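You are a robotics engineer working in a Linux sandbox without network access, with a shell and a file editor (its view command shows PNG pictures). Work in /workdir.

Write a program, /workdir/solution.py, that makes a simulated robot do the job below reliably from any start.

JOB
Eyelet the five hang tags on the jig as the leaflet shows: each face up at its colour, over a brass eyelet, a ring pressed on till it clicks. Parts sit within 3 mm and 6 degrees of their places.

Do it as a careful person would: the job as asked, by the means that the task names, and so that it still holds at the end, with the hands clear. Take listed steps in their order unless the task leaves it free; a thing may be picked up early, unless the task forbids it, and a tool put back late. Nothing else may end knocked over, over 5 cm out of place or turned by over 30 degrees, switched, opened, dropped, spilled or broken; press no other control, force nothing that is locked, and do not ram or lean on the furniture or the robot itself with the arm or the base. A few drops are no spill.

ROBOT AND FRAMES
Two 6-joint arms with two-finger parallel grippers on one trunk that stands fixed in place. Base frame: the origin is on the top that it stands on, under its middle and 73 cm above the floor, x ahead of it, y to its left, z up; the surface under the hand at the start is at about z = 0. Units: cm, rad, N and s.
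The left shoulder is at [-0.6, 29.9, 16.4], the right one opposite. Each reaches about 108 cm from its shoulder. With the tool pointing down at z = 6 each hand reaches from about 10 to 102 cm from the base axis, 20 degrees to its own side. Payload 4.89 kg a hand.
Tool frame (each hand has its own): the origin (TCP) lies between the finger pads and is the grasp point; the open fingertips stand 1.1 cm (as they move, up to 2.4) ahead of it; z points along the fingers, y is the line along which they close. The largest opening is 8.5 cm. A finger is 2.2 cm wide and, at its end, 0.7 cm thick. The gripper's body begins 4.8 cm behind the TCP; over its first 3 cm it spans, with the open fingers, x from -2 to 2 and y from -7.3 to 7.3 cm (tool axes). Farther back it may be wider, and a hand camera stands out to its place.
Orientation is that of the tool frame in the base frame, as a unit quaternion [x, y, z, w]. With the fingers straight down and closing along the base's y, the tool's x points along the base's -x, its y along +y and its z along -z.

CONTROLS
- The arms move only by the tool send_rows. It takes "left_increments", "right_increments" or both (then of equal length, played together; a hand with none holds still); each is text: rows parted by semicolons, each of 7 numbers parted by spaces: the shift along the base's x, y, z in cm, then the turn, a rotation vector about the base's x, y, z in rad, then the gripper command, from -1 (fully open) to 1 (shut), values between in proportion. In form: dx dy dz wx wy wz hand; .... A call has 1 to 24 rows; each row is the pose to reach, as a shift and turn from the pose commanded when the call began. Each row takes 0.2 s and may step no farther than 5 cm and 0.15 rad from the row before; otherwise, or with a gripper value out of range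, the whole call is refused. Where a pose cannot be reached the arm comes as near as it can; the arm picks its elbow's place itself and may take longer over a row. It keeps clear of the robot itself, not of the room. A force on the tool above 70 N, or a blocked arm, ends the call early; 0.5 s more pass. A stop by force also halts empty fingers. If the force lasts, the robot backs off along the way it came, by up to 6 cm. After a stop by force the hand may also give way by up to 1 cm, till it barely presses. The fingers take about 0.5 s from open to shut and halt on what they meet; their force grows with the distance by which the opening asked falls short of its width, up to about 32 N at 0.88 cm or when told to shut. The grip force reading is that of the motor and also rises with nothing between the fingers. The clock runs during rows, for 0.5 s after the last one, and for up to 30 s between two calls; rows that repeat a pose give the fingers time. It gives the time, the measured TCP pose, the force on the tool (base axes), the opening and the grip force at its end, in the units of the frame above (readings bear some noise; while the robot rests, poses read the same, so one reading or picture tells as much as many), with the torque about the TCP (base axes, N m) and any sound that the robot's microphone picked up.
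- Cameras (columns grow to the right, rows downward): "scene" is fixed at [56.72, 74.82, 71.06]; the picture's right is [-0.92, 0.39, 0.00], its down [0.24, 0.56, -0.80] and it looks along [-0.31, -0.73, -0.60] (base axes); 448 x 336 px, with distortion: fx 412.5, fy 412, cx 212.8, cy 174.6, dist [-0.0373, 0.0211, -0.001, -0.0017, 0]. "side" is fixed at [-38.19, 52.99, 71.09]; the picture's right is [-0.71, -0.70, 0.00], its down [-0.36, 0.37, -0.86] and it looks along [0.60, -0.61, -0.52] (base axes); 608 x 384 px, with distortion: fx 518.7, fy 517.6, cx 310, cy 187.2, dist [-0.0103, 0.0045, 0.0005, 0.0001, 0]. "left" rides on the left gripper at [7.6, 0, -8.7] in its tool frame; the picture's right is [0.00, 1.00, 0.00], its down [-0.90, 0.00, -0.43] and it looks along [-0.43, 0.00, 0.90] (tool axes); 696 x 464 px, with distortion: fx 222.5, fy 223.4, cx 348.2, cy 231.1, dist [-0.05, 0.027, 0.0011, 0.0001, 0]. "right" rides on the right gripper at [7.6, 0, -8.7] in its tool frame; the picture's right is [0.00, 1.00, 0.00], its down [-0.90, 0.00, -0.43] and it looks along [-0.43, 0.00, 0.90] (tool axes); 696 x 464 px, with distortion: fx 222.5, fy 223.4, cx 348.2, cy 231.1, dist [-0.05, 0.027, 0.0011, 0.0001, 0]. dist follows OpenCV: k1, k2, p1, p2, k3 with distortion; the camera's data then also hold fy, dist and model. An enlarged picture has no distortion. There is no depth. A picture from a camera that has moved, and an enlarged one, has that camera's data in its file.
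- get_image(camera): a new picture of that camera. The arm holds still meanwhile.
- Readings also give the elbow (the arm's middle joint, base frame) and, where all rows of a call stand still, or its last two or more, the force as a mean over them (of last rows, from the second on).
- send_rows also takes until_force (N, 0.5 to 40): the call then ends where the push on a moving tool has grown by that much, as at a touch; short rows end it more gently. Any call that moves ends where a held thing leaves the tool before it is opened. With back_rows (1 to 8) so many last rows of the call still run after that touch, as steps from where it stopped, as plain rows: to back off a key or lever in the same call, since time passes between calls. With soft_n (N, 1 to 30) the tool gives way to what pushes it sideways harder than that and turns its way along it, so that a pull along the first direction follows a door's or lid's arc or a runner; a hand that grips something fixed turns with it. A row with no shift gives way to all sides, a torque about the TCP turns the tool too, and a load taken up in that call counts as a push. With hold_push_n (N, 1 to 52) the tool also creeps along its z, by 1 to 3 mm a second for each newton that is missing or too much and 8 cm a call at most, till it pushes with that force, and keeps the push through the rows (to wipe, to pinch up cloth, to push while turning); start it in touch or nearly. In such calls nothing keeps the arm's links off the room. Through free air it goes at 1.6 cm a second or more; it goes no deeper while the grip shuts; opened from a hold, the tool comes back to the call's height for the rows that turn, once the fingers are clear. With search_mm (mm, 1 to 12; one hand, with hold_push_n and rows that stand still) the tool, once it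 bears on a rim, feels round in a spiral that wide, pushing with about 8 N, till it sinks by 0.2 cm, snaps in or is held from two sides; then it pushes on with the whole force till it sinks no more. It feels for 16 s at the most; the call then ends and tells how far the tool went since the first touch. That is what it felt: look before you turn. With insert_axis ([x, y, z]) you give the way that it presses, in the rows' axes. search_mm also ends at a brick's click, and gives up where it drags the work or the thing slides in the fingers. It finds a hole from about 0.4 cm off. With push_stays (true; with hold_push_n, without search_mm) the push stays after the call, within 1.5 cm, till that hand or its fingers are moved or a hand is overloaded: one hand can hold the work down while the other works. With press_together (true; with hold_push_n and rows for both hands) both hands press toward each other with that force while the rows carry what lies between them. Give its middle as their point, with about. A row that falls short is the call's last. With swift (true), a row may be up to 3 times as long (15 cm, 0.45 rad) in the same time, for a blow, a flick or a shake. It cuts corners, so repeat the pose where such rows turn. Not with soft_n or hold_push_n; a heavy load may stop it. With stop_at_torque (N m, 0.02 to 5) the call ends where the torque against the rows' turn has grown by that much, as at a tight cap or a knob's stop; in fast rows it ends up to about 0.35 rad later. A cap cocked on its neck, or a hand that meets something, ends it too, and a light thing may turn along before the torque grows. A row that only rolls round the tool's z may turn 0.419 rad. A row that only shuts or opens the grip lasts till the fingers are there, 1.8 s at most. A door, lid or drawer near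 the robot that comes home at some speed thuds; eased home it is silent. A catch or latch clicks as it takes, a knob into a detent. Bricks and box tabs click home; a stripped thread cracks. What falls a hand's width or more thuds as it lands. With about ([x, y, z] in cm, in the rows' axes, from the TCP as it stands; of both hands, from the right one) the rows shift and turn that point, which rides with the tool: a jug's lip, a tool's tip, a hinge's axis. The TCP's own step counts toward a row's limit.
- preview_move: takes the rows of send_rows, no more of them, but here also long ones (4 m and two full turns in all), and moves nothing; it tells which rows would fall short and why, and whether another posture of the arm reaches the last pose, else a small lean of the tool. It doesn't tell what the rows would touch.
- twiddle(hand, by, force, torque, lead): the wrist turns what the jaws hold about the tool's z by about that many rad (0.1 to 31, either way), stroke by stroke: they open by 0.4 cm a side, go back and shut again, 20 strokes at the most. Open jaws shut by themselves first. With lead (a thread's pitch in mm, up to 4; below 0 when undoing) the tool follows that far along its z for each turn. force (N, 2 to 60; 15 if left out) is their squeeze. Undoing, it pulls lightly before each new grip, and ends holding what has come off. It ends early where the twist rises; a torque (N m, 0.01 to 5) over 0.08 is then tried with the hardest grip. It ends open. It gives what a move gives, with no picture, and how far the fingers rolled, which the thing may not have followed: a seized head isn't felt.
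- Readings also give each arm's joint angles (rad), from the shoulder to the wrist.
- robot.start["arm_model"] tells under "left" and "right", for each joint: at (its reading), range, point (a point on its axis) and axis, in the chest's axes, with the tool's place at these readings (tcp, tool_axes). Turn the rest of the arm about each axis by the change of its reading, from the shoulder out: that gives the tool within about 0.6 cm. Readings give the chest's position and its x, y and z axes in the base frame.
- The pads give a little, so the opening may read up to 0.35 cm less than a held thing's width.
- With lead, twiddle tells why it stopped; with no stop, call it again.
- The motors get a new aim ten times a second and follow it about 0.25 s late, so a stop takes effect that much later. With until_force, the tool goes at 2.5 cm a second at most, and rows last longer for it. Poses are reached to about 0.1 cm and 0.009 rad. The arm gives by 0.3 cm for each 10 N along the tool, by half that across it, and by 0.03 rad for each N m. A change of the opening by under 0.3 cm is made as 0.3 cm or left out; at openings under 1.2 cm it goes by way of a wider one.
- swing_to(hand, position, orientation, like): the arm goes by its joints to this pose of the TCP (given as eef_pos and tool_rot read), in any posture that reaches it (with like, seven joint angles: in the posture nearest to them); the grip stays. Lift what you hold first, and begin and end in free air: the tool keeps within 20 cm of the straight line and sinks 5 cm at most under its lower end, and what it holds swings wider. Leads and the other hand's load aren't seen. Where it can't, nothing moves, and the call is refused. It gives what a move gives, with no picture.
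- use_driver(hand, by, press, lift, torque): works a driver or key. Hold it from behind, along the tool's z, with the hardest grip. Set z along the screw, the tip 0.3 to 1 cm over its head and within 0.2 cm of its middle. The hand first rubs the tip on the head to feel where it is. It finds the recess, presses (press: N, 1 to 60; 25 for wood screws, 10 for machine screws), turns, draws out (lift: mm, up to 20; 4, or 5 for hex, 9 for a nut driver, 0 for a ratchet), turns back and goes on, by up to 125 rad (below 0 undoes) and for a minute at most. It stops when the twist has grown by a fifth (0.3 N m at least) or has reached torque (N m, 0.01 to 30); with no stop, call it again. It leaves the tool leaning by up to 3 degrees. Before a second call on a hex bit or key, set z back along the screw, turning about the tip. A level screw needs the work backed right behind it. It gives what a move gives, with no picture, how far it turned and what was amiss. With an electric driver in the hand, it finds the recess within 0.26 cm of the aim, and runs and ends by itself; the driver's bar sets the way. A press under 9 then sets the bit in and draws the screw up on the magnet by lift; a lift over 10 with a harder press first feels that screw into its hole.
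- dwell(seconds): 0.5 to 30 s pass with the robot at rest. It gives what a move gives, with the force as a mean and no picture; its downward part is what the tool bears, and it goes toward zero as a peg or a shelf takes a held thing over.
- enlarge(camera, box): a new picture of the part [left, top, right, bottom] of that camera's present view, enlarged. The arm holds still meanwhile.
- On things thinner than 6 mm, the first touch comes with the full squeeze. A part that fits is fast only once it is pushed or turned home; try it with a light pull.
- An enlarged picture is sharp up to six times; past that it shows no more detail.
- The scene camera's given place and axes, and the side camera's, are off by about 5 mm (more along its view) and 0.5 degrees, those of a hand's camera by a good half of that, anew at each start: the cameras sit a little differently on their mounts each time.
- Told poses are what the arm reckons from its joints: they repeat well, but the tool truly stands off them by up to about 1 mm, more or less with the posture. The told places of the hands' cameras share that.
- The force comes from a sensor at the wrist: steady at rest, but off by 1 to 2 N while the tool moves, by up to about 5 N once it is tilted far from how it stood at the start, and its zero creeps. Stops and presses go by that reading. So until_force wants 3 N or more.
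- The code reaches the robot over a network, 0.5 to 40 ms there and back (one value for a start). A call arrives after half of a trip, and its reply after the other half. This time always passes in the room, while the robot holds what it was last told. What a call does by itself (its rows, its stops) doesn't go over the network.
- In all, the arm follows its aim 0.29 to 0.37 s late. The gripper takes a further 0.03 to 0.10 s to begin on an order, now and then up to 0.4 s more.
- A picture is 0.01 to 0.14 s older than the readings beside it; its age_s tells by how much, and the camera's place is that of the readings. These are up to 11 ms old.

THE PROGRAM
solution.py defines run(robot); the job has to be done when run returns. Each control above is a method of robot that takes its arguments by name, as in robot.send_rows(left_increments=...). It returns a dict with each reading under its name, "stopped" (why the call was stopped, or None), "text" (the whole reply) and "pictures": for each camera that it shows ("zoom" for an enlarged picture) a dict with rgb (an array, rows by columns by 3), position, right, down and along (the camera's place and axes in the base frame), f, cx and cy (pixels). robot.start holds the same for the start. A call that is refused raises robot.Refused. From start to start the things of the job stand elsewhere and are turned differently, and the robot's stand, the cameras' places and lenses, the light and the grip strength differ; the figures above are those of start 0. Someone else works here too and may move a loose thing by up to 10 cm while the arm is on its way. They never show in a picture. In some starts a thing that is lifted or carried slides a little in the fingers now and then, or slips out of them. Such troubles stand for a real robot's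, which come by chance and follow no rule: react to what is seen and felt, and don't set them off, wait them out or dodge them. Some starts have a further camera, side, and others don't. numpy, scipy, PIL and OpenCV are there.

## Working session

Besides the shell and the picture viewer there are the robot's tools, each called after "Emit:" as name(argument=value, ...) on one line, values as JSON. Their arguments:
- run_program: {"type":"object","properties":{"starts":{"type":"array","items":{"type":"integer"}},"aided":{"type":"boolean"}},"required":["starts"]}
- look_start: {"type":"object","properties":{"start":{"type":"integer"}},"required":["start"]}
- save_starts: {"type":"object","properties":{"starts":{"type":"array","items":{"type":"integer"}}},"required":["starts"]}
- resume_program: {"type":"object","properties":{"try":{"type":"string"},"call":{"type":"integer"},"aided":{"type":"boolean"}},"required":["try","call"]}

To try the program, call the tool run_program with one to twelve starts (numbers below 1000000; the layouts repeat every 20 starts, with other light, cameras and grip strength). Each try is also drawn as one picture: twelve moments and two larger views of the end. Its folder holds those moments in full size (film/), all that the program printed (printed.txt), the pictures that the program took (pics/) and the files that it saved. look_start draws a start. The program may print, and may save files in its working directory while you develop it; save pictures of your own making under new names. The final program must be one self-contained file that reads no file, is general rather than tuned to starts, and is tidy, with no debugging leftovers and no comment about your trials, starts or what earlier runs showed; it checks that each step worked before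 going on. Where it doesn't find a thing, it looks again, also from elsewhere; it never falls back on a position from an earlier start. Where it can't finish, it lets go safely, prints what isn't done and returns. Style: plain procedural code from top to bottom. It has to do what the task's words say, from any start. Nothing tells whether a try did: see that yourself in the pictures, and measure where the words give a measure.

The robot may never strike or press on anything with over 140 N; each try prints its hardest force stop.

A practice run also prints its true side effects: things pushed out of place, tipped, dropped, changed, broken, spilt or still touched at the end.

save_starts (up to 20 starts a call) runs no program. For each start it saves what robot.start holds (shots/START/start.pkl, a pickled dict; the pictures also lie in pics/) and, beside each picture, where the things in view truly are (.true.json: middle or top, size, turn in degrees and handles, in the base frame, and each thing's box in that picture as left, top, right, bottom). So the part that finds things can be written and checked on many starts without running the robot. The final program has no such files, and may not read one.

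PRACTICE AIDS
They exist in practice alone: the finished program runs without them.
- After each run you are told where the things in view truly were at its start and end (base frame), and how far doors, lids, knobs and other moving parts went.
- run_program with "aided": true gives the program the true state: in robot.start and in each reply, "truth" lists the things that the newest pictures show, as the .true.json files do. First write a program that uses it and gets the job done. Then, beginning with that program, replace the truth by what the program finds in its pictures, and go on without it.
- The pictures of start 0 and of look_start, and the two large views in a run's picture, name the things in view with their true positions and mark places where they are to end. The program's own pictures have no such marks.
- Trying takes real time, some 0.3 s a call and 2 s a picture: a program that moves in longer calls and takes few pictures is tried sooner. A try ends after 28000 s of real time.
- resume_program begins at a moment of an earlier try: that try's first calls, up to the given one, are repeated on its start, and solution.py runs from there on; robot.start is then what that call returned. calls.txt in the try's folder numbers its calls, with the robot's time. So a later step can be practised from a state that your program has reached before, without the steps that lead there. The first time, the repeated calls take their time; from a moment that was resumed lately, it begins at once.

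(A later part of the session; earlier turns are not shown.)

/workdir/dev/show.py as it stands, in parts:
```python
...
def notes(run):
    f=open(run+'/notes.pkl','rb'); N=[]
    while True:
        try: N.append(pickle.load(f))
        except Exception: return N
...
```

```bash
cd /workdir; cat dev/src/70_steps.py dev/src/80_run.py; cat dev/dbg.py dev/drop.py
```

```text
# ---------------------------------------------------------------- taking parts

def holding(job, hand):
    return job[hand]["held"] is not None and opening_now(job, hand) > job[hand]["opening"] + 0.3


def let_go(job, hand):
    """Opens just wide enough to free the part, and rises clear of it."""
    held, job[hand]["held"] = job[hand]["held"], None
    set_opening(job, hand, max(held["width"], opening_now(job, hand)) + 0.75)
    rise(job, hand, HOVER)


def close_on(job, hand, part, grip, tool):
    """Comes down to the tool pose along the fingers, grips, and lifts. Gives whether the hand holds the part."""
    arm, width, axis = job[hand], grip["width"], -tool[:3, 2]
    arm["opening"] = width + 1.0
    if not move(job, hand, [shifted(tool, 3 * axis)]):
        forget(job, part)
        if lower(job, hand, tool, axis, 1.5) < PARTS[part["kind"]]["spare"]:
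            in_hand = inv(tool_now(job, hand)) @ tool @ grip["grip"]
            arm["held"] = dict(part, width=width, grip=shifted(in_hand, (0, -in_hand[1, 3], 0)))
            if abs(set_opening(job, hand, max(0.0, width - 0.9)) - width + 0.05) > 0.4:
                arm["held"] = None
                set_opening(job, hand, width + 0.75)
    move(job, hand, [drawn_back(tool)], stride=1.5)
    return arm["held"] is not None


def take(job, part, hand, poses, grip):
    """Picks a loose part up as planned. Gives whether it did; a part that was touched or not seen is forgotten."""
    kind, was = part["kind"], part["pose"]
    job[hand]["opening"] = grip["width"] + 2.0
    if not move(job, hand, poses):
        seen = look_closely(job, hand, kind, was, part)
        if seen is None or seen["station"] != part["station"]:
            forget(job, part)
        else:
            part["pose"] = seen["pose"] if kind == "tag" else turned_like(seen["pose"], was)
            if np.linalg.norm(change(was, part["pose"]) / (0.7, 0.7, 2, 0.15, 0.15, 0.15)) > 1:
                return False
            if close_on(job, hand, part, grip, shifted(part["pose"] @ inv(was) @ grip["tool"], -grip["sink"] * UP)):
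                return True
    job["failed"].append(grip["tool"])
    return False


def crowding(part, shift, points):
    """How much would lie under and close round a part after a shift; what would bar its way counts most."""
    body = SHAPES[part["kind"]]["rims"][:, :3]
    level = frame(part["pose"][:3, 3] + shift, (0, 0, bearing(part["pose"][:3, 0])))
    local = carry(inv(level), points)[:, :2]
    gaps = np.maximum(body[:, :2].min(0) - local, local - body[:, :2].max(0)).max(1)
    barring = (points[:, 2] > carry(level, (0, 0, 0.3))[2]) & (points[:, 2] < 6) & (gaps < 0)
    return np.clip(1.5 - gaps, 0, 1.5).sum() + 5 * barring.sum()


def pushes(job, part):
    """Ways to push a part along by its edge, with the shut fingertips: (cost, hand, first pose, last pose)."""
    kind, points, boxes = part["kind"], obstacle_points(job, skip=part), hand_boxes(0.0)
    middle, solids = middle_of(kind, part["pose"]), firm_solids(job, part) + loose_solids(job, part)
    body = carry(part["pose"], SHAPES[kind]["rims"][:, :3]) - middle
    field = np.array([job["jig"][:3, 3]] + [middle_of(kind, home["pose"]) for home in job["homes"] if home["kind"] == kind])
    for angle in bearing(part["pose"][:3, 0]) + around(4 if kind == "tag" else 12):
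        way = direction(angle)
        line = body[np.abs(body @ np.cross(UP, way)) < 0.9]
        rear = (line @ way).min()
        height = line[line @ way < rear + 0.3, 2].min() - 0.3 + finger_tip(0)
        path = [tool_pose(middle + (rear - PAD_HALF - 0.4 + run) * way + height * UP, angle) for run in 0.5 * np.arange(9)]
        lifts = np.maximum.accumulate(headroom(path, 0.0, 0.9, solids))
        for run, lift in ((0.5 * index, lifts[index]) for index in (3, 5, 8) if lifts[index] < 0.42):
            cost = 0.01 * crowding(part, run * way, points) + lift - 0.3 * run
            # Beyond the jig and the places where such parts were found lie the mat's edges and the leaflet.
            cost += 0.6 * np.linalg.norm(np.clip(middle + run * way, field.min(0), field.max(0)) - middle - run * way)
            cost += sum(1.0 for earlier in job["pushed"] if apart(earlier, path[0]) < 2.0)
            for first in (shifted(path[0], lift * UP) @ spun(turn) for turn in around(2)):
                for hand in HANDS:
                    room = awkwardness(job, hand, shifted(first, 0.3 * UP), boxes, points)
                    yield cost + room + 1.5 * (hand != hand_near(middle)), hand, first, shifted(first, run * way)


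def push_clear(job, part):
    """Pushes a part that can't be gripped where it lies toward more room."""
    options = sorted((option for option in pushes(job, part) if option[0] < np.inf), key=lambda option: option[0])
    job["failed"].append(frame(middle_of(part["kind"], part["pose"])))
    note("pushes", None, [(option[0], option[1], option[2][:3, 3], option[3][:3, 3] - option[2][:3, 3]) for option in options[:6]])
    for _, hand, first, last in options[:12]:
        park(job, other(hand))
        job[hand]["opening"] = 0.0
        poses = route_to(job, hand, hover_over(first), [first, last])
        if poses is not None:
            job["pushed"].append(first)
            if not move(job, hand, poses):
                lift = max(0.0, lower(job, hand, first, UP, 2.0, 3.0)) + 0.03
                move(job, hand, [shifted(first, lift * UP), shifted(last, lift * UP)], stride=0.3, until_force=5.0)
                rise(job, hand, HOVER)
                forget(job, part)
            return


def see_grip(job, hand):
    """Measures how the held part lies between the pads. Gives whether it is seen there."""
    held = job[hand]["held"]
    kind, grip, shape = held["kind"], held["grip"], SHAPES[held["kind"]]
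    if kind != "tag":
        grip = grip @ spun(bearing(grip[1, :3]) - np.pi / 2)
    view = look(job, hand, kind, tool_now(job, hand) @ grip, 0.8)
    expected, pivot = view["tool"] @ grip, frame(carry(inv(grip), (0, 0, finger_tip(held["width"]) - 0.5)))
    starts, spread = [expected], (0.4, 0.1, 0.3, 0.15 if kind == "tag" else 0.02, 0.3, 0.02)
    for pitches in ((0,), (-0.1, 0.1), (-0.2, -0.35, -0.5, -0.7), (0.2, 0.35, 0.5, 0.7)):
        guesses = [expected @ pivot @ frame(turn=(0, pitch, 0)) @ inv(pivot) for pitch in pitches]
        starts.append(search(view, shape, guesses, 1.0, 16)[0][1])
    fits = [fit(view, shape, start, spread, 0.15, expected=expected) for start in starts]
    score, pose = max(fits, key=lambda pair: pair[0])
    note("grip " + kind, view, score, pose, change(np.eye(4), inv(expected) @ pose), [pair[0] for pair in fits])
    if score > 0.42:
        held["grip"] = inv(view["tool"]) @ pose
    return score > 0.42


# ---------------------------------------------------------------- laying parts on the jig

def laid_solids(job, station, kinds):
    return [solid for kind in kinds if (station, kind) in job["laid"]
            for solid in solids_at(SHAPES[kind]["solids"], job["jig"] @ seat(station, kind))]


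def track_jig(job, hand):
    """Checks from where the hand stands that the jig is still in its place, and follows it if not."""
    was = job["jig"]
    pose = jig_in(job, hand, look(job, hand), was, 11, 0.04)
    if pose is None:
        find_jig(job, hand)
        return False
    job["jig"] = pose
    return apart(pose, was) < 1.0


def peg_of(kind):
    return "anvil" if kind == "eyelet" else "eyelet"


def peg_in_sight(job, hand, station, tool):
    """Whether the camera, with the hand at tool, sees past the held part to the peg that it goes over."""
    held = job[hand]["held"]
    shape, pose = SHAPES[peg_of(held["kind"])], job["jig"] @ seat(station, peg_of(held["kind"]))
    blockers = solids_at(gripper_solids(opening_now(job, hand), 0.2), tool)
    blockers += solids_at(SHAPES[held["kind"]]["solids"], tool @ held["grip"])
    points = carry(pose, shape["rims"][::4, :3])
    camera = camera_at(job, hand, tool)
    pixels = to_pixels(camera, job[hand]["lens"], points)
    inside = ((pixels > 20) & (pixels < job[hand]["picture_size"] - 20)).all(1)
    return np.mean(inside & ~hidden(points, camera[:3, 3], blockers)) > 0.85


def see_seat(job, hand, station, kind):
    """Where a part is to go, measured on the pin or the eyelet that it goes over; None if that isn't there."""
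    peg = peg_of(kind)
    expected, target = job["jig"] @ seat(station, peg), job["jig"] @ seat(station, kind)
    if not peg_in_sight(job, hand, station, tool_now(job, hand)):
        return target
    view = look(job, hand, peg, expected, 0.8)
    blockers = load_solids(job, hand, view) + laid_solids(job, station, ["tag"])
    guess = search(view, SHAPES[peg], [expected], 0.4, 30, blockers)[0][1]
    score, pose = fit(view, SHAPES[peg], guess, (0.2, 0.2, 0.06, 0.003, 0.003, 1e-3), 0.08, blockers, expected)
    note("seat " + peg, view, score, pose, change(expected, pose))
    return shifted(target, pose[:3, 3] - expected[:3, 3]) if score > 0.45 else None


def viewpoints(job, hand, station, tool):
    """Poses near the hover from which the peg can be seen, the nearest first, and last the hover itself."""
    forward = direction(tool_yaw(tool))
    aside = np.cross(UP, forward)
    aside *= 1 if (job["jig"][:3, 3] - tool[:3, 3]) @ aside > 0 else -1
    shifts = [(0, 0), (-2, 0), (0, 5.5), (0, -5.5), (3, 5.5), (3, -5.5), (0, 7), (0, -7)]
    poses = [shifted(hover_over(tool), a * forward + b * aside) for a, b in shifts]
    return [pose for pose in poses if peg_in_sight(job, hand, station, pose)] + [hover_over(tool)]


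def bring(job, hand, station, skip=0):
    """Carries the held part to where its seat can be seen; skip picks another side. Gives whether it got there."""
    target = job["jig"] @ seat(station, job[hand]["held"]["kind"])
    tools = [tool for _, tool in set_downs(job, hand, job[hand]["held"], target, obstacle_points(job, target=target))]
    for tool in (tools[skip:] + tools[:skip])[:10]:
        for stop in viewpoints(job, hand, station, tool):
            poses = route_to(job, hand, stop, [hover_over(tool), tool])
            if poses is not None:
                return not move(job, hand, poses)
    return False


def thread(job, hand, target, feel):
    """Lowers the held part over its peg, feeling round for it if asked. Gives whether it may be let go."""
    kind, grip = job[hand]["held"]["kind"], job[hand]["held"]["grip"]
    depth, axis = PARTS[kind]["peg"] - PARTS[kind]["seat"], target[:3, 2]
    goal = (target if kind == "tag" else turned_like(target, tool_now(job, hand) @ grip)) @ inv(grip)
    if move(job, hand, [hover_over(goal), shifted(goal, (depth + 1.2) * axis)], stride=2.0):
        return False
    short = lower(job, hand, shifted(goal, -0.15 * axis), axis, depth + 0.55) - 0.15
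    note("thread", None, kind, short, change(goal, tool_now(job, hand)))
    if feel and abs(short - depth) < 0.35 and holding(job, hand):
        play(job, hand, [job[hand]["aim"]] * 3, hold_push_n=8, search_mm=3, insert_axis=list(-axis))
        short = (tool_now(job, hand)[:3, 3] - goal[:3, 3]) @ axis
        note("felt", None, kind, short, change(goal, tool_now(job, hand)))
    if short < depth - 0.3:
        return True
    rise(job, hand, HOVER)
    return False


def seated(job, hand, station, kind):
    """The pose of a part that the hand's camera shows in its seat, or None."""
    expected, shape = job["jig"] @ seat(station, kind), SHAPES[kind]
    view = look(job, hand, kind, expected, 0.9)
    blockers = laid_solids(job, station, list(PARTS)[list(PARTS).index(kind) + 1:])
    guess = search(view, shape, [expected], 0.6, 10 if kind == "tag" else 20, blockers)[0][1]
    spread = (0.3, 0.3, 0.15, 0.05, 0.05, 0.05 if kind == "tag" else 1e-3)
    score, pose = fit(view, shape, guess, spread, 0.12, blockers, expected)
    off = change(np.eye(4), inv(expected) @ pose)
    note("seated " + kind, view, score, pose, off)
    limits = (0.5, 0.5, 0.4, 0.1, 0.06, 0.06) if kind == "tag" else (0.5, 0.5, 0.4, 0.12, 0.12, 1.0)
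    right_colour = kind == "tag" or kind_by_colour(view, kind, pose) == kind
    return pose if score > 0.5 and right_colour and (np.abs(off) < limits).all() else None


def stand_over(job, hand, station, turn=0.0):
    """Brings an empty, upright hand over a station, this one if it can, about turn from how it stands.

    Gives the hand that stands there, or None.
    """
    target = job["jig"] @ seat(station, "ring")
    points, yaw = obstacle_points(job, target=target), tool_yaw(tool_now(job, hand)) + turn
    as_if = dict(kind="ring", grip=inv(grip_on("ring", 0, 0)), width=2 * RING_R)
    for each in (hand, other(hand)):
        options = set_downs(job, each, as_if, turned_like(target, spun(yaw)), points)
        options.sort(key=lambda pair: pair[0] + 0.5 * abs(wrapped(tool_yaw(pair[1]) - yaw)))
        for _, tool in options[:8]:
            park(job, other(each))
            poses = route_to(job, each, hover_over(tool), [tool])
            if poses is not None:
                job[each]["opening"] = 5.2
                return None if move(job, each, poses) else each
    return None


def confirm(job, hand, station, kind):
    """Whether a part sits in its seat, as seen from where the hand is or else from another side."""
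    if seated(job, hand, station, kind) is not None:
        return True
    hand = stand_over(job, hand, station, 1.6)
    if hand is not None:
        track_jig(job, hand)
    return hand is not None and seated(job, hand, station, kind) is not None


def set_aside(job, hand):
    """Sets the held part down in a free place, or else where the hand is."""
    held, points = job[hand]["held"], obstacle_points(job)
    tools = (tool for place in free_places(job, held) for _, tool in set_downs(job, hand, held, place, points)[:5])
    for tool in tools:
        poses = route_to(job, hand, hover_over(tool), [tool])
        if poses is not None:
            move(job, hand, poses)
            break
    if holding(job, hand):
        lower(job, hand, shifted(job[hand]["aim"], -carry(job[hand]["aim"] @ held["grip"], 0.3 * UP)[2] * UP), UP, 2.6)
    let_go(job, hand)


def lay(job, hand, station):
    """Lays the held part in its seat, and ends with an empty hand. Gives whether the part sits there."""
    kind, misses, tracked = job[hand]["held"]["kind"], 0, False
    for _ in range(7):
        there = holding(job, hand) and bring(job, hand, station, 3 * misses)
        if not holding(job, hand):
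            break
        if there and not tracked and not track_jig(job, hand):
            tracked = True
            continue
        target = see_seat(job, hand, station, kind) if there and see_grip(job, hand) else None
        if target is not None and (thread(job, hand, target, misses > 0) or not holding(job, hand)):
            let_go(job, hand)
            return confirm(job, hand, station, kind)
        misses, tracked = misses + 1, False
        if misses == 4:
            break
    if holding(job, hand):
        set_aside(job, hand)
    else:
        job[hand]["held"] = None
    return False


def press(job, hand, station):
    """Presses a ring with the shut fingertips, harder step by step, till it clicks. Gives whether it did."""
    clicks = job["clicks"]
    for attempt in range(3):
        hand = stand_over(job, hand, station, 1.2 * attempt)
        if hand is None:
            return False
        if attempt:
            track_jig(job, hand)
        ring = seated(job, hand, station, "ring")
        if ring is None:
            continue
        axis, top = job["jig"][:3, 2], ring[:3, 3] + (RING_H + finger_tip(0)) * job["jig"][:3, 2]
        goal = frame(top, lean_to(axis)) @ tool_pose((0, 0, 0), tool_yaw(tool_now(job, hand)))
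        set_opening(job, hand, 0.0)
        move(job, hand, [shifted(goal, 2 * axis)])
        idle, depth = np.array(job["reading"][hand + "_force"]), 0.0
        short = lower(job, hand, shifted(goal, -0.7 * axis), axis, 1.4) - 0.7
        touch = job[hand]["aim"]
        while abs(short) < 0.55 and job["clicks"] == clicks and depth < 3.2:
            push = (job["reading"][hand + "_force"] - idle) @ axis
            if push > PRESS_LIMIT - 3:
                break
            depth += min(12.0, PRESS_LIMIT - push) * GIVE
            if play(job, hand, steps_through(job[hand]["aim"], [shifted(touch, -depth * axis)], 0.2), pressing=True):
                break
        note("press", None, station, short, depth, job["reading"][hand + "_force"], job["clicks"] - clicks)
        play(job, hand, steps_through(job[hand]["aim"], [shifted(touch, 0.4 * axis)], 0.25))
        rise(job, hand, HOVER - 1)
        if job["clicks"] > clicks:
            return True
    return False


# ---------------------------------------------------------------- the job

def prepare(job):
    """Clears the hands, finds the leaflet and the jig, and calibrates both cameras. Gives whether all that worked."""
    for hand in HANDS:
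        tool = tool_now(job, hand)
        move(job, hand, [shifted(tool, (40 - tool[2, 3]) * UP), tool_pose((38, tool[1, 3], 40), 0)])
    if not any(find_leaflet(job, hand) for hand in HANDS):
        return False
    return all(any(find_jig(job, hand) and calibrate(job, hand) for _ in range(3)) for hand in HANDS)


def fill(job, station, kind):
    """Fetches a part for a station and lays it there. Gives the hand that did it, or None."""
    lost_at = None
    for _ in range(14):
        if lost_at is not None or not parts_for(job, station, kind):
            survey(job, [kind], lost_at)
        parts = parts_for(job, station, kind)
        if not parts:
            return None
        part, target = parts[0], job["jig"] @ seat(station, kind)
        overturned = kind != "tag" and tilt(part["pose"]) > 0.7
        setbacks = failures(job, part)
        if overturned:
            grips, target = righting_grips(part), free_places(job, part)[setbacks % 6]
        else:
            grips = tag_grips(job, part) if kind == "tag" else round_grips(part)
        plan, last_seen = plan_grip(job, part, grips, target), part["pose"]
        if setbacks % 4 == 3 or setbacks and plan is None:
            push_clear(job, part)
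        elif plan is None:
            job["failed"].append(frame(middle_of(kind, part["pose"])))
        elif take(job, part, *plan):
            hand = plan[0]
            if overturned:
                set_aside(job, hand)
            elif lay(job, hand, station):
                job["laid"].add((station, kind))
                return hand
            last_seen = tool_now(job, hand)
        lost_at = last_seen[:3, 3] if missing(job, kind) > 0 else None
    return None


def parts_for(job, station, kind):
    """The loose parts that would do, but for a tag under another. The one found last may lie in the way: it is first."""
    parts = [part for part in job["loose"] if part["kind"] == kind and part["station"] in (None, station)]
    if kind == "tag":
        face = grid(-3.4, 0, 4.7, 1.9, TAG_H + 0.25)
        parts = [part for part in parts if not hidden(carry(part["pose"], face), 1e4 * UP, loose_solids(job, part)).any()]
    return sorted(parts, key=lambda part: failures(job, part))


def do_station(job, station, kind):
    """Lays a part at a station; a ring is pressed home too, unless it clicked as it was laid."""
    clicks = job["clicks"]
    hand = fill(job, station, kind)
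    if kind == "ring" and hand is not None and (job["clicks"] > clicks or press(job, hand, station)):
        job["pressed"].add(station)


def run(robot):
    job = new_job(robot)
    if prepare(job):
        survey(job, ["tag", "eyelet", "ring"])
        job["homes"] = [dict(part) for part in job["loose"]]
        below = None
        for kind in PARTS:
            # Further rounds look afresh and take up what had to wait for its neighbours.
            for _ in range(3):
                for station in STATIONS:
                    if (station, kind) not in job["laid"] and (below is None or (station, below) in job["laid"]):
                        do_station(job, station, kind)
                job["loose"] = [part for part in job["loose"] if part["kind"] != kind]
            below = kind
    for hand in HANDS:
        park(job, hand)
    for station in STATIONS:
        undone = [kind + " not laid" for kind in PARTS if (station, kind) not in job["laid"]]
        if station not in job["pressed"]:
            print("Not done at station %d: %s" % (station + 1, ", ".join(undone + ["ring not pressed home"])))


# ---- development hooks
import pickle
np.set_printoptions(precision=3,suppress=True,linewidth=220)
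LOG=open('log.txt','w',buffering=1)
VIEWS=[]
def short(x):
    if isinstance(x,np.ndarray) and x.shape==(4,4): return '<%s %s>'%(np.round(x[:3,3],2),np.round(Rotation.from_matrix(x[:3,:3]).as_rotvec(),3))
    if isinstance(x,float): return '%.3f'%x
    if isinstance(x,(list,tuple)): return '['+' '.join(short(y) for y in x)+']'
    return str(x)
NOTES=open('notes.pkl','wb')
def note(what,view,*a):
    print(what,'' if view is None else 'v%03d'%view['id'],*[short(x) for x in a],file=LOG)
    pickle.dump((what,None if view is None else view['id'],a),NOTES); NOTES.flush()
_make_view=make_view
def make_view(picture,mount,mount_error,opening):
    v=_make_view(picture,mount,mount_error,opening); v['id']=len(VIEWS)
    p=dict(picture); p['rgb']=cv2.imencode('.png',np.asarray(picture['rgb']))[1]
    pickle.dump((p,mount,mount_error,opening),open('v%03d.pkl'%v['id'],'wb')); VIEWS.append(1)
    return v
CALLS=[0]; LAST=[None]
class Counted:
    def __init__(s,r): s.r=r; s.start=r.start; s.Refused=r.Refused
    def __getattr__(s,n):
        f=getattr(s.r,n)
        def g(**k):
            CALLS[0]+=1
            r=f(**k); LAST[0]=r
            return r
        return g
_new_job=new_job
def new_job(robot): return _new_job(Counted(robot))
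_play=play
def play(job,hand,poses,**o):
    t=_play(job,hand,poses,**o); r=job['reading']
    extra={k:v for k,v in r.items() if not any(s in k for s in ('eef_pos','tool_rot','_force','mean force','_ft_','_width','joint','_elbow','chest','truth','pictures','text','stopped')) and k!='t'}
    print('   c%d t%.1f %s n%d'%(CALLS[0],r['t'],hand[0],len(poses)),np.round(poses[-1][:3,3],2),'err',np.round(change(poses[-1],tool_now(job,hand))[:3],2),'F',r[hand+'_force'],'w',r[hand+'_width'],r[hand+'_grasp_force'],o or '',(t or '')[:90],extra or '',file=LOG)
    return t
_passable=passable
def passable(job,hand,poses):
    ok=_passable(job,hand,poses)
    if not ok: print('      preview no',hand,short(poses[-1]),len(poses),LAST[0]['text'].split('(',1)[-1][:60].replace('\n',' '),file=LOG)
    return ok
def traced(name):
    f=globals()[name]
    def g(job,*a,**k):
        print('>',name,*[short(x['pose']) if isinstance(x,dict) else short(x) for x in a[:2]],file=LOG)
        r=f(job,*a,**k); print('<',name,short(r),'c%d'%CALLS[0],file=LOG); return r
    globals()[name]=g
for n in ('push_clear','take','lay','press','survey','set_aside','find_jig','fill'): traced(n)
_survey=survey
def survey(job,kinds,lost_at=None):
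    _survey(job,kinds,lost_at)
    pickle.dump({k:v for k,v in job.items() if k not in('robot','reading')},open('job%04d.pkl'%CALLS[0],'wb'))
_close_on=close_on
def close_on(job,hand,part,grip,tool):
    print('grip plan',part['kind'],'cost %.2f sink %.2f'%(grip['cost'],grip['sink']),'part in tool',short(grip['grip']),file=LOG)
    return _close_on(job,hand,part,grip,tool)


# ---- practice only: drops parts on purpose
import random
DROP=dict(held=None,left=None,count={})
DROP_P=dict(eyelet=0.3,tag=1,ring=0.3)
_fill=fill
def fill(job,station,kind):
    DROP['key']=(station,kind); return _fill(job,station,kind)
_move=move
def move(job,hand,waypoints,stride=3.5,**o):
    held=job[hand]['held']
    if held is not None and held is not DROP['held']:
        if 'rng' not in DROP: DROP['rng']=random.Random(int(1e4*job['jig'][0,3]))
        n=DROP['count'].get(DROP['key'],0); DROP['count'][DROP['key']]=n+1
        DROP['held']=held
        DROP['left']=DROP['rng'].randint(1,15) if DROP['rng'].random()<DROP_P[held['kind']]*(1,0.2,0)[min(n,2)] else None
    if held is None or DROP['left'] is None or o: return _move(job,hand,waypoints,stride,**o)
    poses=steps_through(job[hand]['aim'],waypoints,stride); k=DROP['left']
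    if k>=len(poses):
        DROP['left']=k-len(poses); return _move(job,hand,waypoints,stride,**o)
    DROP['left']=None
    poses=(poses+[poses[-1]]*3)[:k+3]
    name=hand+'_increments'; rows=rows_for(job,hand,poses)[name].split(';')
    g=float(np.clip(1-2*(held['width']+0.8)/FULL_OPENING,-1,1))
    rows=[r if i<k else ' '.join(r.split()[:6]+['%.3f'%g]) for i,r in enumerate(rows)]
    r=job['reading']=job['robot'].send_rows(**{name:';'.join(rows)})
    job[hand]['aim']=tool_now(job,hand)
    print('   c%d t%.1f DROPPED row %d'%(CALLS[0],r['t'],k),np.round(poses[min(k,len(poses)-1)][:3,3],1),r.get('heard'),'left the tool',file=LOG)
    set_opening(job,hand,job[hand]['opening'])
    return 'dropped'
```

```bash
cd /workdir; sed -n 286,390p runs/024_start215/log.txt | cut -c1-260
```

```text
seated tag v066 0.929 <[28.36  6.76  3.22] [-0.001 -0.003 -0.002]> [-0.067  0.017  0.028  0.001 -0.004  0.002]
< lay True c243
< fill left c243
> fill 1 tag
> take <[40.22 15.77  1.44] [ 0.023 -0.009 -0.034]> left
   c246 t304.8 l n9 [39.16 15.66  8.21] err [ 0.01  0.07 -0.  ] F [-0.1, 0.2, 0.3] w 6.21 0.1   
tag v067 0.986 <[40.22 15.83  1.52] [ 0.002  0.002 -0.039]>
grip plan tag cost 0.00 sink 0.00 part in tool <[-1.   -0.    1.79] [ 0.    -3.142 -0.   ]>
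   c248 t305.9 l n2 [39.23 15.86  6.31] err [-0.01 -0.05  0.05] F [-0.2, -0.1, 0.4] w 5.2 0.0   
   c249 t307.4 l n3 [39.23 15.86  4.81] err [-0.03 -0.02  0.02] F [-0.1, 0.0, 0.3] w 5.2 0.1 {'until_force': 6.0}  
   c250 t310.4 l n12 [39.23 15.87  3.31] err [ 0.    0.07 -0.03] F [0.0, -0.8, 0.6] w 5.2 0.0 {'until_force': 4.0}  
   c251 t311.9 l n3 [39.23 15.89  3.3 ] err [ 0.    0.05 -0.01] F [-0.3, -0.6, 1.0] w 4.21 27.7   
   c252 t313.5 l n5 [39.24 15.86  8.31] err [-0.02 -0.04 -0.05] F [-0.9, -0.1, 0.2] w 4.21 27.4   
< take True c252
   c254 t316.0 l n9 [35.44 20.84  9.26] err [ 0.   -0.07 -0.01] F [0.4, -0.4, -0.2] w 4.21 28.3   
   c254 t316.0 DROPPED row 0 [33.6 22.4  1.7]
   c255 t317.4 l n3 [35.44 20.81  9.26] err [ 0.   -0.04 -0.01] F [0.6, -0.4, 0.1] w 4.99 0.0   
> survey [tag] [35.44 20.77  9.25]
   c257 t321.7 l n18 [35.44 20.77 17.  ] err [-0.02  0.02  0.01] F [-0.1, 0.1, -0.1] w 8.51 0.0   
suspects v068 tag [[0.830 [27.191 15.798  1.52 ]] [0.820 [36.257 20.188  1.58 ]] [0.760 [36.052 19.889  2.738]] [0.750 [27.241 30.558  1.453]] [0.720 [27.442 15.692  2.73 ]] [0.630 [20.393 16.185  1.429]] [0.600 [31.056 24.567  1.596]] [0.590 [40.209 23.169  1
tag v069 0.907 <[36.26 20.2   1.59] [-0.011  0.012 -0.698]>
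< survey None c259
> take <[36.26 20.2   1.59] [-0.011  0.012 -0.698]> left
   c262 t327.9 l n18 [34.95 21.42  9.28] err [0.03 0.04 0.02] F [0.5, -0.2, 1.0] w 6.21 0.1   
tag v070 0.965 <[36.25 20.18  1.68] [ 0.001  0.002 -0.7  ]>
grip plan tag cost 2.77 sink 0.27 part in tool <[-0.73  0.01  2.55] [-0.    -2.992  0.   ]>
   c264 t329.0 l n2 [35.06 21.16  7.06] err [0.   0.02 0.04] F [0.4, -0.5, 1.0] w 5.2 0.0   
   c265 t330.5 l n3 [35.23 21.02  5.58] err [-0.01 -0.06  0.03] F [0.3, 0.2, 0.9] w 5.2 0.1 {'until_force': 6.0}  
   c266 t333.5 l n12 [35.4  20.88  4.1 ] err [0.01 0.04 0.02] F [0.6, -1.0, 1.3] w 5.2 0.1 {'until_force': 4.0}  
   c267 t339.6 l n3 [35.4  20.89  4.1 ] err [0.05 0.02 0.15] F [0.1, -0.6, 4.2] w 3.31 0.4   
   c268 t341.0 l n3 [35.42 20.9   4.16] err [ 0.01  0.01 -0.11] F [0.6, 0.0, 0.9] w 4.92 0.0   
   c269 t342.6 l n5 [34.83 21.35  9.1 ] err [-0.03 -0.02 -0.04] F [0.7, -0.3, -0.5] w 4.92 0.1   
< take False c269
> survey [tag] [36.263 20.199  1.588]
   c271 t346.9 l n18 [36.26 20.2  17.  ] err [-0.02 -0.08 -0.03] F [0.4, 0.8, -0.4] w 8.51 0.2   
suspects v071 tag [[0.830 [27.183 15.794  1.523]] [0.820 [36.182 20.134  1.548]] [0.770 [36.018 19.781  2.775]] [0.750 [27.234 30.512  1.51 ]] [0.730 [27.482 15.655  2.726]] [0.700 [40.352 23.337  1.231]] [0.640 [28.365 15.743  1.42 ]] [0.630 [20.37  16.189  1
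tag v072 0.902 <[36.17 20.14  1.58] [-0.013  0.014 -0.707]>
< survey None c273
> take <[36.17 20.14  1.58] [-0.013  0.014 -0.707]> left
   c276 t353.0 l n18 [31.85 23.98  9.11] err [ 0.01 -0.02  0.05] F [0.4, -0.3, 0.6] w 6.21 0.0   
tag v073 0.969 <[36.13 20.12  1.71] [ 0.    -0.002 -0.709]>
grip plan tag cost 2.96 sink 0.27 part in tool <[-4.71  0.    2.95] [-0.    -2.992  0.   ]>
   c278 t354.2 l n2 [31.91 23.73  6.88] err [ 0.    0.02 -0.02] F [0.4, 0.3, 1.1] w 5.2 0.0   
   c279 t355.6 l n3 [32.08 23.59  5.4 ] err [-0.01  0.07 -0.02] F [-0.2, 0.0, 1.2] w 5.2 0.2 {'until_force': 6.0}  
   c280 t358.4 l n11 [32.25 23.44  3.92] err [ 0.03  0.02 -0.01] F [0.5, 0.1, 1.1] w 5.2 0.1 {'until_force': 4.0}  
   c281 t359.9 l n3 [32.26 23.45  3.91] err [0.02 0.02 0.02] F [0.2, 0.5, 1.3] w 4.21 33.6   
   c282 t361.5 l n5 [31.68 23.93  8.92] err [-0.02  0.01 -0.04] F [0.1, 0.0, 0.0] w 4.21 33.5   
< take True c282
   c284 t364.0 l n9 [20.44 16.56  9.71] err [-0.02  0.02  0.  ] F [0.4, 0.1, 0.6] w 4.21 32.9   
   c284 t364.0 DROPPED row 0 [22.1 16.1  1.7]
   c285 t365.4 l n3 [20.44 16.57  9.71] err [-0.01  0.01 -0.01] F [0.3, 0.5, 0.4] w 5.08 0.0   
> survey [tag] [20.43 16.58  9.7 ]
   c287 t368.7 l n11 [20.43 16.58 17.  ] err [-0.01  0.03  0.03] F [-0.1, -0.3, -0.6] w 8.51 0.0   
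suspects v074 tag [[0.840 [40.044 23.097  1.692]] [0.840 [25.315 15.34   1.721]] [0.790 [28.268  6.762  3.224]] [0.790 [38.409 22.147  3.714]] [0.760 [27.252 30.441  1.577]] [0.730 [26.269 29.033  3.4  ]] [0.690 [24.671 15.131  3.105]] [0.590 [19.25   6.83   3
tag v075 0.914 <[25.32 15.36  1.67] [-0.017 -0.005 -0.25 ]>
< survey None c289
> take <[25.32 15.36  1.67] [-0.017 -0.005 -0.25 ]> left
   c292 t373.3 l n11 [23.51 15.93  9.31] err [ 0.03  0.01 -0.01] F [0.3, -0.5, 0.3] w 6.23 0.1   
tag v076 0.937 <[25.3  15.37  1.67] [ 0.002  0.003 -0.248]>
grip plan tag cost 2.60 sink 0.27 part in tool <[-0.73  0.01  2.51] [ 0.    -2.992 -0.   ]>
   c294 t374.5 l n2 [23.82 15.73  7.01] err [-0.05 -0.02 -0.01] F [0.1, 0.3, 0.4] w 5.24 0.0   
   c295 t376.0 l n3 [24.03 15.67  5.53] err [ 0.05 -0.01  0.03] F [-0.2, -0.1, 0.9] w 5.24 0.1 {'until_force': 6.0}  
   c296 t379.0 l n12 [24.25 15.62  4.05] err [0.04 0.02 0.03] F [0.3, -0.1, 1.0] w 5.24 0.1 {'until_force': 4.0}  
   c297 t380.8 l n3 [24.26 15.63  4.06] err [-0.01 -0.03  0.17] F [0.3, 0.0, 0.9] w 3.45 0.2  stopped in row 3 (left hand): the held thing left the tool; the commanded pose is now the  
   c298 t382.3 l n3 [24.25 15.6   4.23] err [ 0.    0.01 -0.01] F [0.6, -0.2, 0.3] w 4.92 0.0   
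   c299 t383.9 l n5 [23.54 15.79  9.05] err [ 0.    0.03 -0.02] F [-0.2, 0.3, -0.7] w 4.92 0.0   
< take False c299
> survey [tag] [25.323 15.356  1.673]
   c301 t387.0 l n12 [25.32 15.36 17.  ] err [-0.01 -0.01  0.  ] F [-0.1, 0.5, -0.1] w 8.51 0.0   
suspects v077 tag [[0.840 [25.498 15.831  1.7  ]] [0.830 [40.348 23.285  1.467]] [0.800 [28.343  6.788  3.225]] [0.780 [27.279 30.599  1.491]] [0.720 [38.87  22.252  3.267]] [0.670 [24.967 15.314  3.787]] [0.650 [26.621 28.818  3.543]] [0.640 [41.673 23.506  1
tag v078 0.879 <[25.49 15.83  1.71] [-0.025  0.005 -0.251]>
shifted v077 3
   c305 t392.5 l n18 [25.32 15.35 17.  ] err [-0.01 -0.07 -0.01] F [-0.2, -0.1, 0.5] w 8.51 0.0   
   c306 t394.7 l n8 [25.32 15.36 17.  ] err [0.05 0.01 0.06] F [-0.5, -0.1, 0.5] w 8.51 0.1   
suspects v079 tag [[0.840 [40.221 23.183  1.595]] [0.840 [25.474 15.755  1.619]] [0.810 [27.272 30.492  1.439]] [0.780 [28.338  6.971  3.563]] [0.760 [19.531  9.066  1.451]] [0.740 [18.715 17.387  1.351]] [0.740 [25.737 16.3    3.646]] [0.730 [22.627  9.197  1
tag v080 0.781 <[27.3  16.08  1.25] [-0.222 -0.014 -0.043]>
< survey None c308
> take <[25.49 15.83  1.71] [-0.025  0.005 -0.251]> left
   c311 t401.9 l n18 [21.82 16.96  9.2 ] err [ 0.06 -0.03  0.04] F [-0.2, -0.2, 1.3] w 6.23 0.0   
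tag v081 0.934 <[25.47 15.81  1.7 ] [ 0.002 -0.    -0.252]>
grip plan tag cost 2.46 sink 0.27 part in tool <[-2.73  0.01  2.65] [-0.    -2.992 -0.   ]>
   c313 t403.0 l n2 [22.03 16.66  6.88] err [-0.09 -0.    0.01] F [0.0, 0.3, 1.4] w 5.24 0.0   
   c314 t404.5 l n3 [22.25 16.61  5.4 ] err [-0.04 -0.    0.  ] F [0.4, -0.2, 0.7] w 5.24 0.0 {'until_force': 6.0}  
   c315 t407.5 l n12 [22.46 16.56  3.91] err [-0.02  0.02  0.03] F [-0.1, 0.0, 1.0] w 5.24 0.0 {'until_force': 4.0}  
   c316 t408.9 l n3 [22.46 16.57  3.92] err [ 0.02 -0.03  0.11] F [0.2, -0.9, 4.6] w 3.96 32.4   
   c317 t410.7 l n5 [21.74 16.73  8.91] err [ 0.    0.03 -0.07] F [0.9, 0.5, -0.6] w 3.96 32.7   
< take True c317
> lay left 1
   c319 t413.6 l n11 [28.27 -5.16 10.45] err [ 0.05 -0.05 -0.01] F [-0.2, 0.8, -0.1] w 3.96 32.0   
jig v082 0.789 <[24.65 -5.98  2.18] [-0.005  0.002 -1.574]> [0.789 0.789 0.141 0.150]
grip tag v083 0.460 <[31.85 -5.06  8.42] [ 0.098  0.024 -0.007]> [ 0.456  0.104  0.296  0.1    0.02  -0.005] [0.299 0.460 0.393 0.278 0.319]
seat eyelet v084 0.831 <[28.41  0.42  3.03] [-0.002  0.001 -0.004]> [-0.023  0.015  0.053 -0.     0.    -0.   ]
   c323 t416.6 l n7 [24.8   0.5   7.31] err [ 0.    0.05 -0.09] F [0.6, 0.7, 1.1] w 3.96 32.4   
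   c324 t417.7 l n2 [24.8   0.5   6.51] err [0.   0.05 0.01] F [0.3, 0.1, 1.1] w 3.96 32.2 {'until_force': 6.0}  
   c325 t420.3 l n12 [24.8   0.5   4.96] err [ 0.03 -0.01  0.55] F [0.9, 0.1, 1.5] w 3.91 21.0 {'until_force': 4.0} stopped in row 10 (left hand): the force on the tool changed by as much as was asked; the  
thread  tag 0.402 [ 0.035 -0.006  0.402 -0.006  0.006  0.004]
   c326 t421.7 l n3 [24.83  0.49  5.51] err [-0.01  0.    0.  ] F [0.5, 0.2, 1.1] w 4.97 0.0   
   c327 t423.3 l n5 [24.83  0.49 10.51] err [-0.02  0.01  0.01] F [0.6, -0.3, 0.4] w 4.97 0.1   
seated tag v085 0.511 <[28.88  0.25  3.44] [-0.034  0.005 -0.017]> [ 0.443 -0.162  0.263 -0.032  0.005 -0.013]
< lay True c328
< fill left c328
> fill 2 tag
> take <[27.26 30.5   1.52] [-0.002 -0.007  0.031]> left
   c331 t427.1 l n13 [27.05 30.51  8.44] err [-0.05 -0.03  0.02] F [-0.1, 0.2, 0.6] w 6.23 0.0   
tag v086 0.896 <[27.22 30.48  1.51] [ 0.002 -0.001  0.031]>
```

```bash
cd /workdir; cat dev/show.py; python3 dev/show.py runs/024_start215 2 0.9 83 85 98 66
```

```text
# show.py run out cols scale filter...  : overlays of the noted fits
exec(open('/workdir/dev/lib.py').read())
def notes(run):
    f=open(run+'/notes.pkl','rb'); N=[]
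    while True:
        try: N.append(pickle.load(f))
        except Exception: return N
if __name__=='__main__':
    run,cols,sc=sys.argv[1],int(sys.argv[2]),float(sys.argv[3]); N=notes(run); ims=[]
    for a in sys.argv[4:]:
        ids=[int(a)] if a.isdigit() else [n[1] for n in N if n[0].startswith(a) and n[1] is not None]
        for i in dict.fromkeys(ids):
            v=load_view(f'{run}/v{i:03d}.pkl'); items=[]; txt='v%d'%i
            for w,j,x in N:
                k=w.split()[-1]
                if j==i and (k in SHAPES or k=='jig') and len(x)>1 and isinstance(x[1],np.ndarray):
                    items.append((SHAPES[k] if k in SHAPES else jig_shape(()),x[1])); txt+=' %s %.2f'%(w,x[0])
            im=overlay(v,items); cv2.putText(im,txt,(5,22),0,0.8,(0,255,255),2); ims.append(im)
    sheet(ims,cols,'/workdir/dev/m.png',sc)
```

```bash
cd /workdir; python3 - <<'E'
import pickle,glob,numpy as np
np.set_printoptions(precision=2,suppress=True,linewidth=200)
rows={}
for f in sorted(glob.glob('runs/01[789]_*/notes.pkl')+glob.glob('runs/02*/notes.pkl')):
    with open(f,'rb') as h:
        while True:
            try: what,v,a=pickle.load(h)
            except EOFError: break
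            if what.startswith('seated') or what.startswith('grip '):
                rows.setdefault(what,[]).append((f.split('/')[1],v,a[0],np.array(a[2])))
            if what=='thread': rows.setdefault('thread '+a[0],[]).append((f.split('/')[1],v,a[1],np.array(a[2])))
for k,r in rows.items():
    s=np.array([x[2] for x in r]); off=np.array([x[3] for x in r])
    print(k,len(r),'score pct',np.percentile(s,[0,1,5,25,50,75,95,99,100]))
    print('   |off| pct 50',np.percentile(abs(off),50,axis=0),'95',np.percentile(abs(off),95,axis=0),'99',np.percentile(abs(off),99,axis=0))
    if k.startswith('thread'):
        for x in sorted(r,key=lambda x:-x[2])[:8]: print('     ',*x)
    else:
        for x in sorted(r,key=lambda x:x[2])[:10]: print('     ',x[0],x[1],round(x[2],2),x[3])
E
```

```text
grip eyelet 166 score pct [0.6  0.61 0.66 0.73 0.77 0.8  0.85 0.88 0.9 ]
   |off| pct 50 [0.02 0.01 0.03 0.   0.   0.  ] 95 [0.07 0.05 0.22 0.01 0.01 0.  ] 99 [0.09 0.06 0.3  0.01 0.04 0.  ]
      017_start107 42 0.6 [-0.03  0.01  0.03 -0.01 -0.    0.  ]
      024_start209 42 0.61 [-0.02 -0.    0.04 -0.    0.01  0.  ]
      023_start209 42 0.61 [ 0.   -0.02  0.   -0.    0.01  0.  ]
      022_start209 42 0.62 [ 0.01 -0.03  0.02 -0.    0.01  0.  ]
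      017_start110 33 0.64 [-0.05  0.01 -0.03  0.    0.01 -0.  ]
      024_start215 39 0.65 [-0.02 -0.06  0.09 -0.    0.    0.  ]
      018_start108 43 0.65 [ 0.04 -0.02 -0.04  0.01 -0.    0.  ]
      018_start111 35 0.66 [-0.01  0.    0.04  0.    0.01 -0.  ]
      023_start215 54 0.66 [ 0.05 -0.05 -0.03 -0.    0.    0.  ]
      024_start215 54 0.67 [ 0.07 -0.05  0.02 -0.    0.01 -0.  ]
thread eyelet 165 score pct [-0.13 -0.03  0.02  0.08  0.1   0.13  0.57  0.83  0.86]
   |off| pct 50 [0.02 0.02 0.1  0.   0.   0.  ] 95 [0.04 0.05 0.57 0.   0.   0.  ] 99 [0.06 0.08 0.83 0.01 0.01 0.  ]
      020_start113 None 0.8649060796362747 [ 0.02  0.02  0.86 -0.01  0.   -0.  ]
      017_start109 None 0.8618549185673946 [-0.02  0.    0.86  0.   -0.   -0.  ]
      017_start107 None 0.8181808669649854 [-0.04 -0.01  0.82  0.   -0.   -0.  ]
      017_start109 None 0.7431941559147964 [-0.03  0.02  0.74 -0.    0.    0.  ]
      020_start113 None 0.738754505323089 [0.04 0.09 0.74 0.   0.   0.  ]
      017_start110 None 0.6843795400022585 [-0.02 -0.04  0.69 -0.    0.    0.  ]
      017_start107 None 0.6792269299127736 [-0.04 -0.01  0.68 -0.    0.   -0.  ]
      024_start206 None 0.6643994935084279 [ 0.03  0.01  0.66 -0.   -0.   -0.  ]
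seated eyelet 161 score pct [0.62 0.63 0.71 0.75 0.79 0.81 0.83 0.87 0.91]
   |off| pct 50 [0.02 0.02 0.09 0.   0.01 0.  ] 95 [0.07 0.07 0.14 0.01 0.02 0.  ] 99 [0.08 0.08 0.19 0.02 0.03 0.  ]
      018_start117 51 0.62 [-0.02  0.08 -0.    0.03 -0.    0.  ]
      022_start212 41 0.63 [-0.07  0.05 -0.01  0.01  0.01  0.  ]
      017_start106 59 0.63 [ 0.04  0.05 -0.01  0.   -0.02  0.  ]
      017_start107 49 0.64 [-0.02  0.12  0.03  0.02  0.    0.  ]
      018_start116 41 0.65 [-0.02  0.08  0.01  0.03  0.02 -0.  ]
      021_start204 50 0.67 [ 0.03 -0.01  0.08  0.   -0.02 -0.  ]
      023_start209 44 0.69 [ 0.05  0.03  0.08  0.   -0.   -0.  ]
      024_start209 44 0.7 [ 0.    0.02  0.05  0.    0.   -0.  ]
      018_start108 55 0.71 [ 0.05  0.01  0.09  0.01 -0.01 -0.  ]
      023_start209 49 0.71 [ 0.01 -0.    0.09 -0.01 -0.01 -0.  ]
grip tag 165 score pct [0.46 0.54 0.73 0.83 0.87 0.9  0.92 0.93 0.93]
   |off| pct 50 [0.02 0.04 0.04 0.   0.   0.01] 95 [0.16 0.08 0.25 0.08 0.08 0.02] 99 [0.28 0.11 0.32 0.15 0.19 0.03]
      024_start215 83 0.46 [ 0.46  0.1   0.3   0.1   0.02 -0.01]
      022_start209 119 0.49 [-0.39  0.09  0.23 -0.15 -0.17  0.02]
      023_start209 105 0.58 [-0.04  0.1   0.57  0.24 -0.19  0.02]
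      021_start201 96 0.61 [ 0.04  0.06 -0.06 -0.08  0.12 -0.03]
      022_start212 65 0.62 [-0.09 -0.03  0.26  0.15 -0.02 -0.01]
      021_start205 113 0.62 [-0.2  -0.12  0.    0.02  0.04 -0.03]
      022_start209 122 0.62 [ 0.21  0.11 -0.25  0.12  0.18  0.02]
      021_start205 124 0.63 [-0.21  0.11  0.01  0.01 -0.02  0.02]
      022_start209 177 0.72 [-0.09  0.13 -0.02 -0.01  0.02  0.04]
      023_start206 114 0.75 [-0.02  0.   -0.09 -0.01 -0.   -0.  ]
thread tag 165 score pct [-0.16 -0.13 -0.1  -0.07 -0.04  0.    1.18  1.22  1.42]
   |off| pct 50 [0.02 0.02 0.06 0.   0.   0.  ] 95 [0.05 0.05 1.18 0.   0.   0.01] 99 [0.06 0.06 1.22 0.01 0.01 0.01]
      022_start209 None 1.4217499522850512 [-0.03 -0.03  1.42 -0.    0.   -0.  ]
      022_start209 None 1.2267421898041102 [0.   0.02 1.23 0.   0.   0.  ]
      022_start209 None 1.2147106308159201 [-0.02 -0.01  1.21  0.   -0.   -0.  ]
      022_start209 None 1.2066379284138917 [0.01 0.02 1.21 0.   0.   0.01]
      022_start209 None 1.1986802312511335 [-0.01 -0.04  1.2   0.    0.    0.  ]
      022_start209 None 1.1953156129126248 [-0.04 -0.03  1.19  0.   -0.    0.  ]
      022_start209 None 1.1830906439802114 [-0.02 -0.01  1.18  0.   -0.   -0.  ]
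      022_start209 None 1.1803831248518817 [-0.06  0.04  1.18  0.   -0.   -0.  ]
seated tag 149 score pct [0.51 0.78 0.83 0.89 0.9  0.91 0.93 0.94 0.95]
   |off| pct 50 [0.04 0.03 0.03 0.   0.   0.  ] 95 [0.11 0.11 0.09 0.01 0.01 0.01] 99 [0.17 0.14 0.17 0.02 0.01 0.01]
      024_start215 85 0.51 [ 0.44 -0.16  0.26 -0.03  0.   -0.01]
      018_start108 85 0.76 [ 0.04 -0.03 -0.07  0.   -0.01 -0.  ]
      022_start209 179 0.8 [ 0.02 -0.02  0.03  0.   -0.01  0.  ]
      018_start111 81 0.8 [-0.08  0.03 -0.02 -0.   -0.   -0.  ]
      023_start206 219 0.82 [-0.01  0.   -0.09  0.01 -0.   -0.  ]
      018_start118 80 0.82 [-0.01  0.   -0.02 -0.   -0.   -0.  ]
      018_start111 71 0.82 [-0.    0.01 -0.02  0.01 -0.   -0.  ]
      021_start202 93 0.82 [-0.06  0.07 -0.02  0.   -0.02 -0.  ]
      017_start112 81 0.84 [ 0.06 -0.05  0.04 -0.   -0.01 -0.01]
      021_start200 167 0.84 [ 0.02  0.    0.03  0.   -0.   -0.  ]
grip ring 115 score pct [0.57 0.61 0.64 0.66 0.67 0.69 0.7  0.72 0.73]
   |off| pct 50 [0.06 0.01 0.07 0.   0.02 0.  ] 95 [0.1  0.05 0.12 0.01 0.04 0.  ] 99 [0.11 0.06 0.18 0.01 0.04 0.  ]
      018_start119 112 0.57 [ 0.09  0.   -0.03 -0.   -0.03 -0.  ]
      017_start107 110 0.61 [ 0.11  0.02 -0.16 -0.   -0.02 -0.  ]
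      017_start106 87 0.61 [ 0.07 -0.01 -0.03 -0.   -0.02 -0.  ]
      017_start112 108 0.61 [ 0.12  0.02 -0.09 -0.   -0.02 -0.  ]
      018_start115 99 0.62 [-0.02  0.   -0.05  0.01 -0.02  0.  ]
      017_start110 93 0.63 [ 0.09  0.01 -0.11  0.   -0.04  0.  ]
      017_start106 93 0.64 [ 0.07 -0.02 -0.    0.   -0.04  0.  ]
      021_start203 150 0.64 [ 0.06  0.01 -0.05  0.   -0.02  0.  ]
      017_start110 105 0.64 [ 0.07  0.01 -0.11  0.   -0.03  0.  ]
      017_start110 87 0.64 [ 0.07  0.01 -0.08  0.01 -0.03  0.  ]
thread ring 115 score pct [-0.06 -0.03 -0.02  0.03  0.07  0.11  0.16  0.62  0.76]
   |off| pct 50 [0.03 0.02 0.07 0.   0.   0.  ] 95 [0.07 0.05 0.16 0.   0.   0.  ] 99 [0.08 0.07 0.62 0.01 0.01 0.  ]
      017_start106 None 0.7551202430421409 [-0.03 -0.    0.76 -0.    0.   -0.  ]
      018_start117 None 0.6869844388793742 [-0.05 -0.04  0.69  0.   -0.   -0.  ]
      018_start119 None 0.20861749642538438 [ 0.05 -0.02  0.21  0.    0.   -0.  ]
      020_start114 None 0.18667419640303087 [-0.    0.03  0.19  0.   -0.    0.  ]
      021_start201 None 0.16882912948447512 [ 0.08  0.05  0.17 -0.   -0.   -0.  ]
      018_start115 None 0.1568429737535901 [ 0.04  0.05  0.16 -0.    0.01 -0.  ]
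      020_start113 None 0.1552595552701221 [ 0.07  0.02  0.15  0.   -0.   -0.  ]
      021_start203 None 0.1540627885227497 [ 0.03  0.01  0.15 -0.   -0.   -0.  ]
seated ring 226 score pct [0.65 0.67 0.68 0.72 0.73 0.75 0.78 0.79 0.81]
   |off| pct 50 [0.03 0.03 0.12 0.01 0.01 0.  ] 95 [0.08 0.08 0.2  0.03 0.03 0.  ] 99 [0.11 0.11 0.23 0.04 0.03 0.  ]
      021_start204 120 0.65 [-0.03  0.02  0.13  0.   -0.01 -0.  ]
      017_start111 88 0.65 [-0.04 -0.05  0.09  0.01  0.   -0.  ]
      018_start111 99 0.67 [ 0.04  0.03  0.06  0.01  0.01 -0.  ]
      021_start204 125 0.67 [-0.01 -0.02  0.12 -0.02  0.02 -0.  ]
      021_start204 119 0.67 [-0.02  0.04  0.12  0.   -0.02 -0.  ]
      018_start115 90 0.68 [ 0.04  0.04  0.18 -0.01  0.02  0.  ]
      018_start108 97 0.68 [-0.06 -0.04  0.12 -0.01  0.02  0.  ]
      021_start205 159 0.68 [ 0.02  0.06  0.17  0.01 -0.01 -0.  ]
      017_start110 108 0.68 [ 0.05 -0.    0.1  -0.02 -0.    0.  ]
      017_start110 102 0.68 [ 0.06  0.07  0.08 -0.    0.    0.  ]
```

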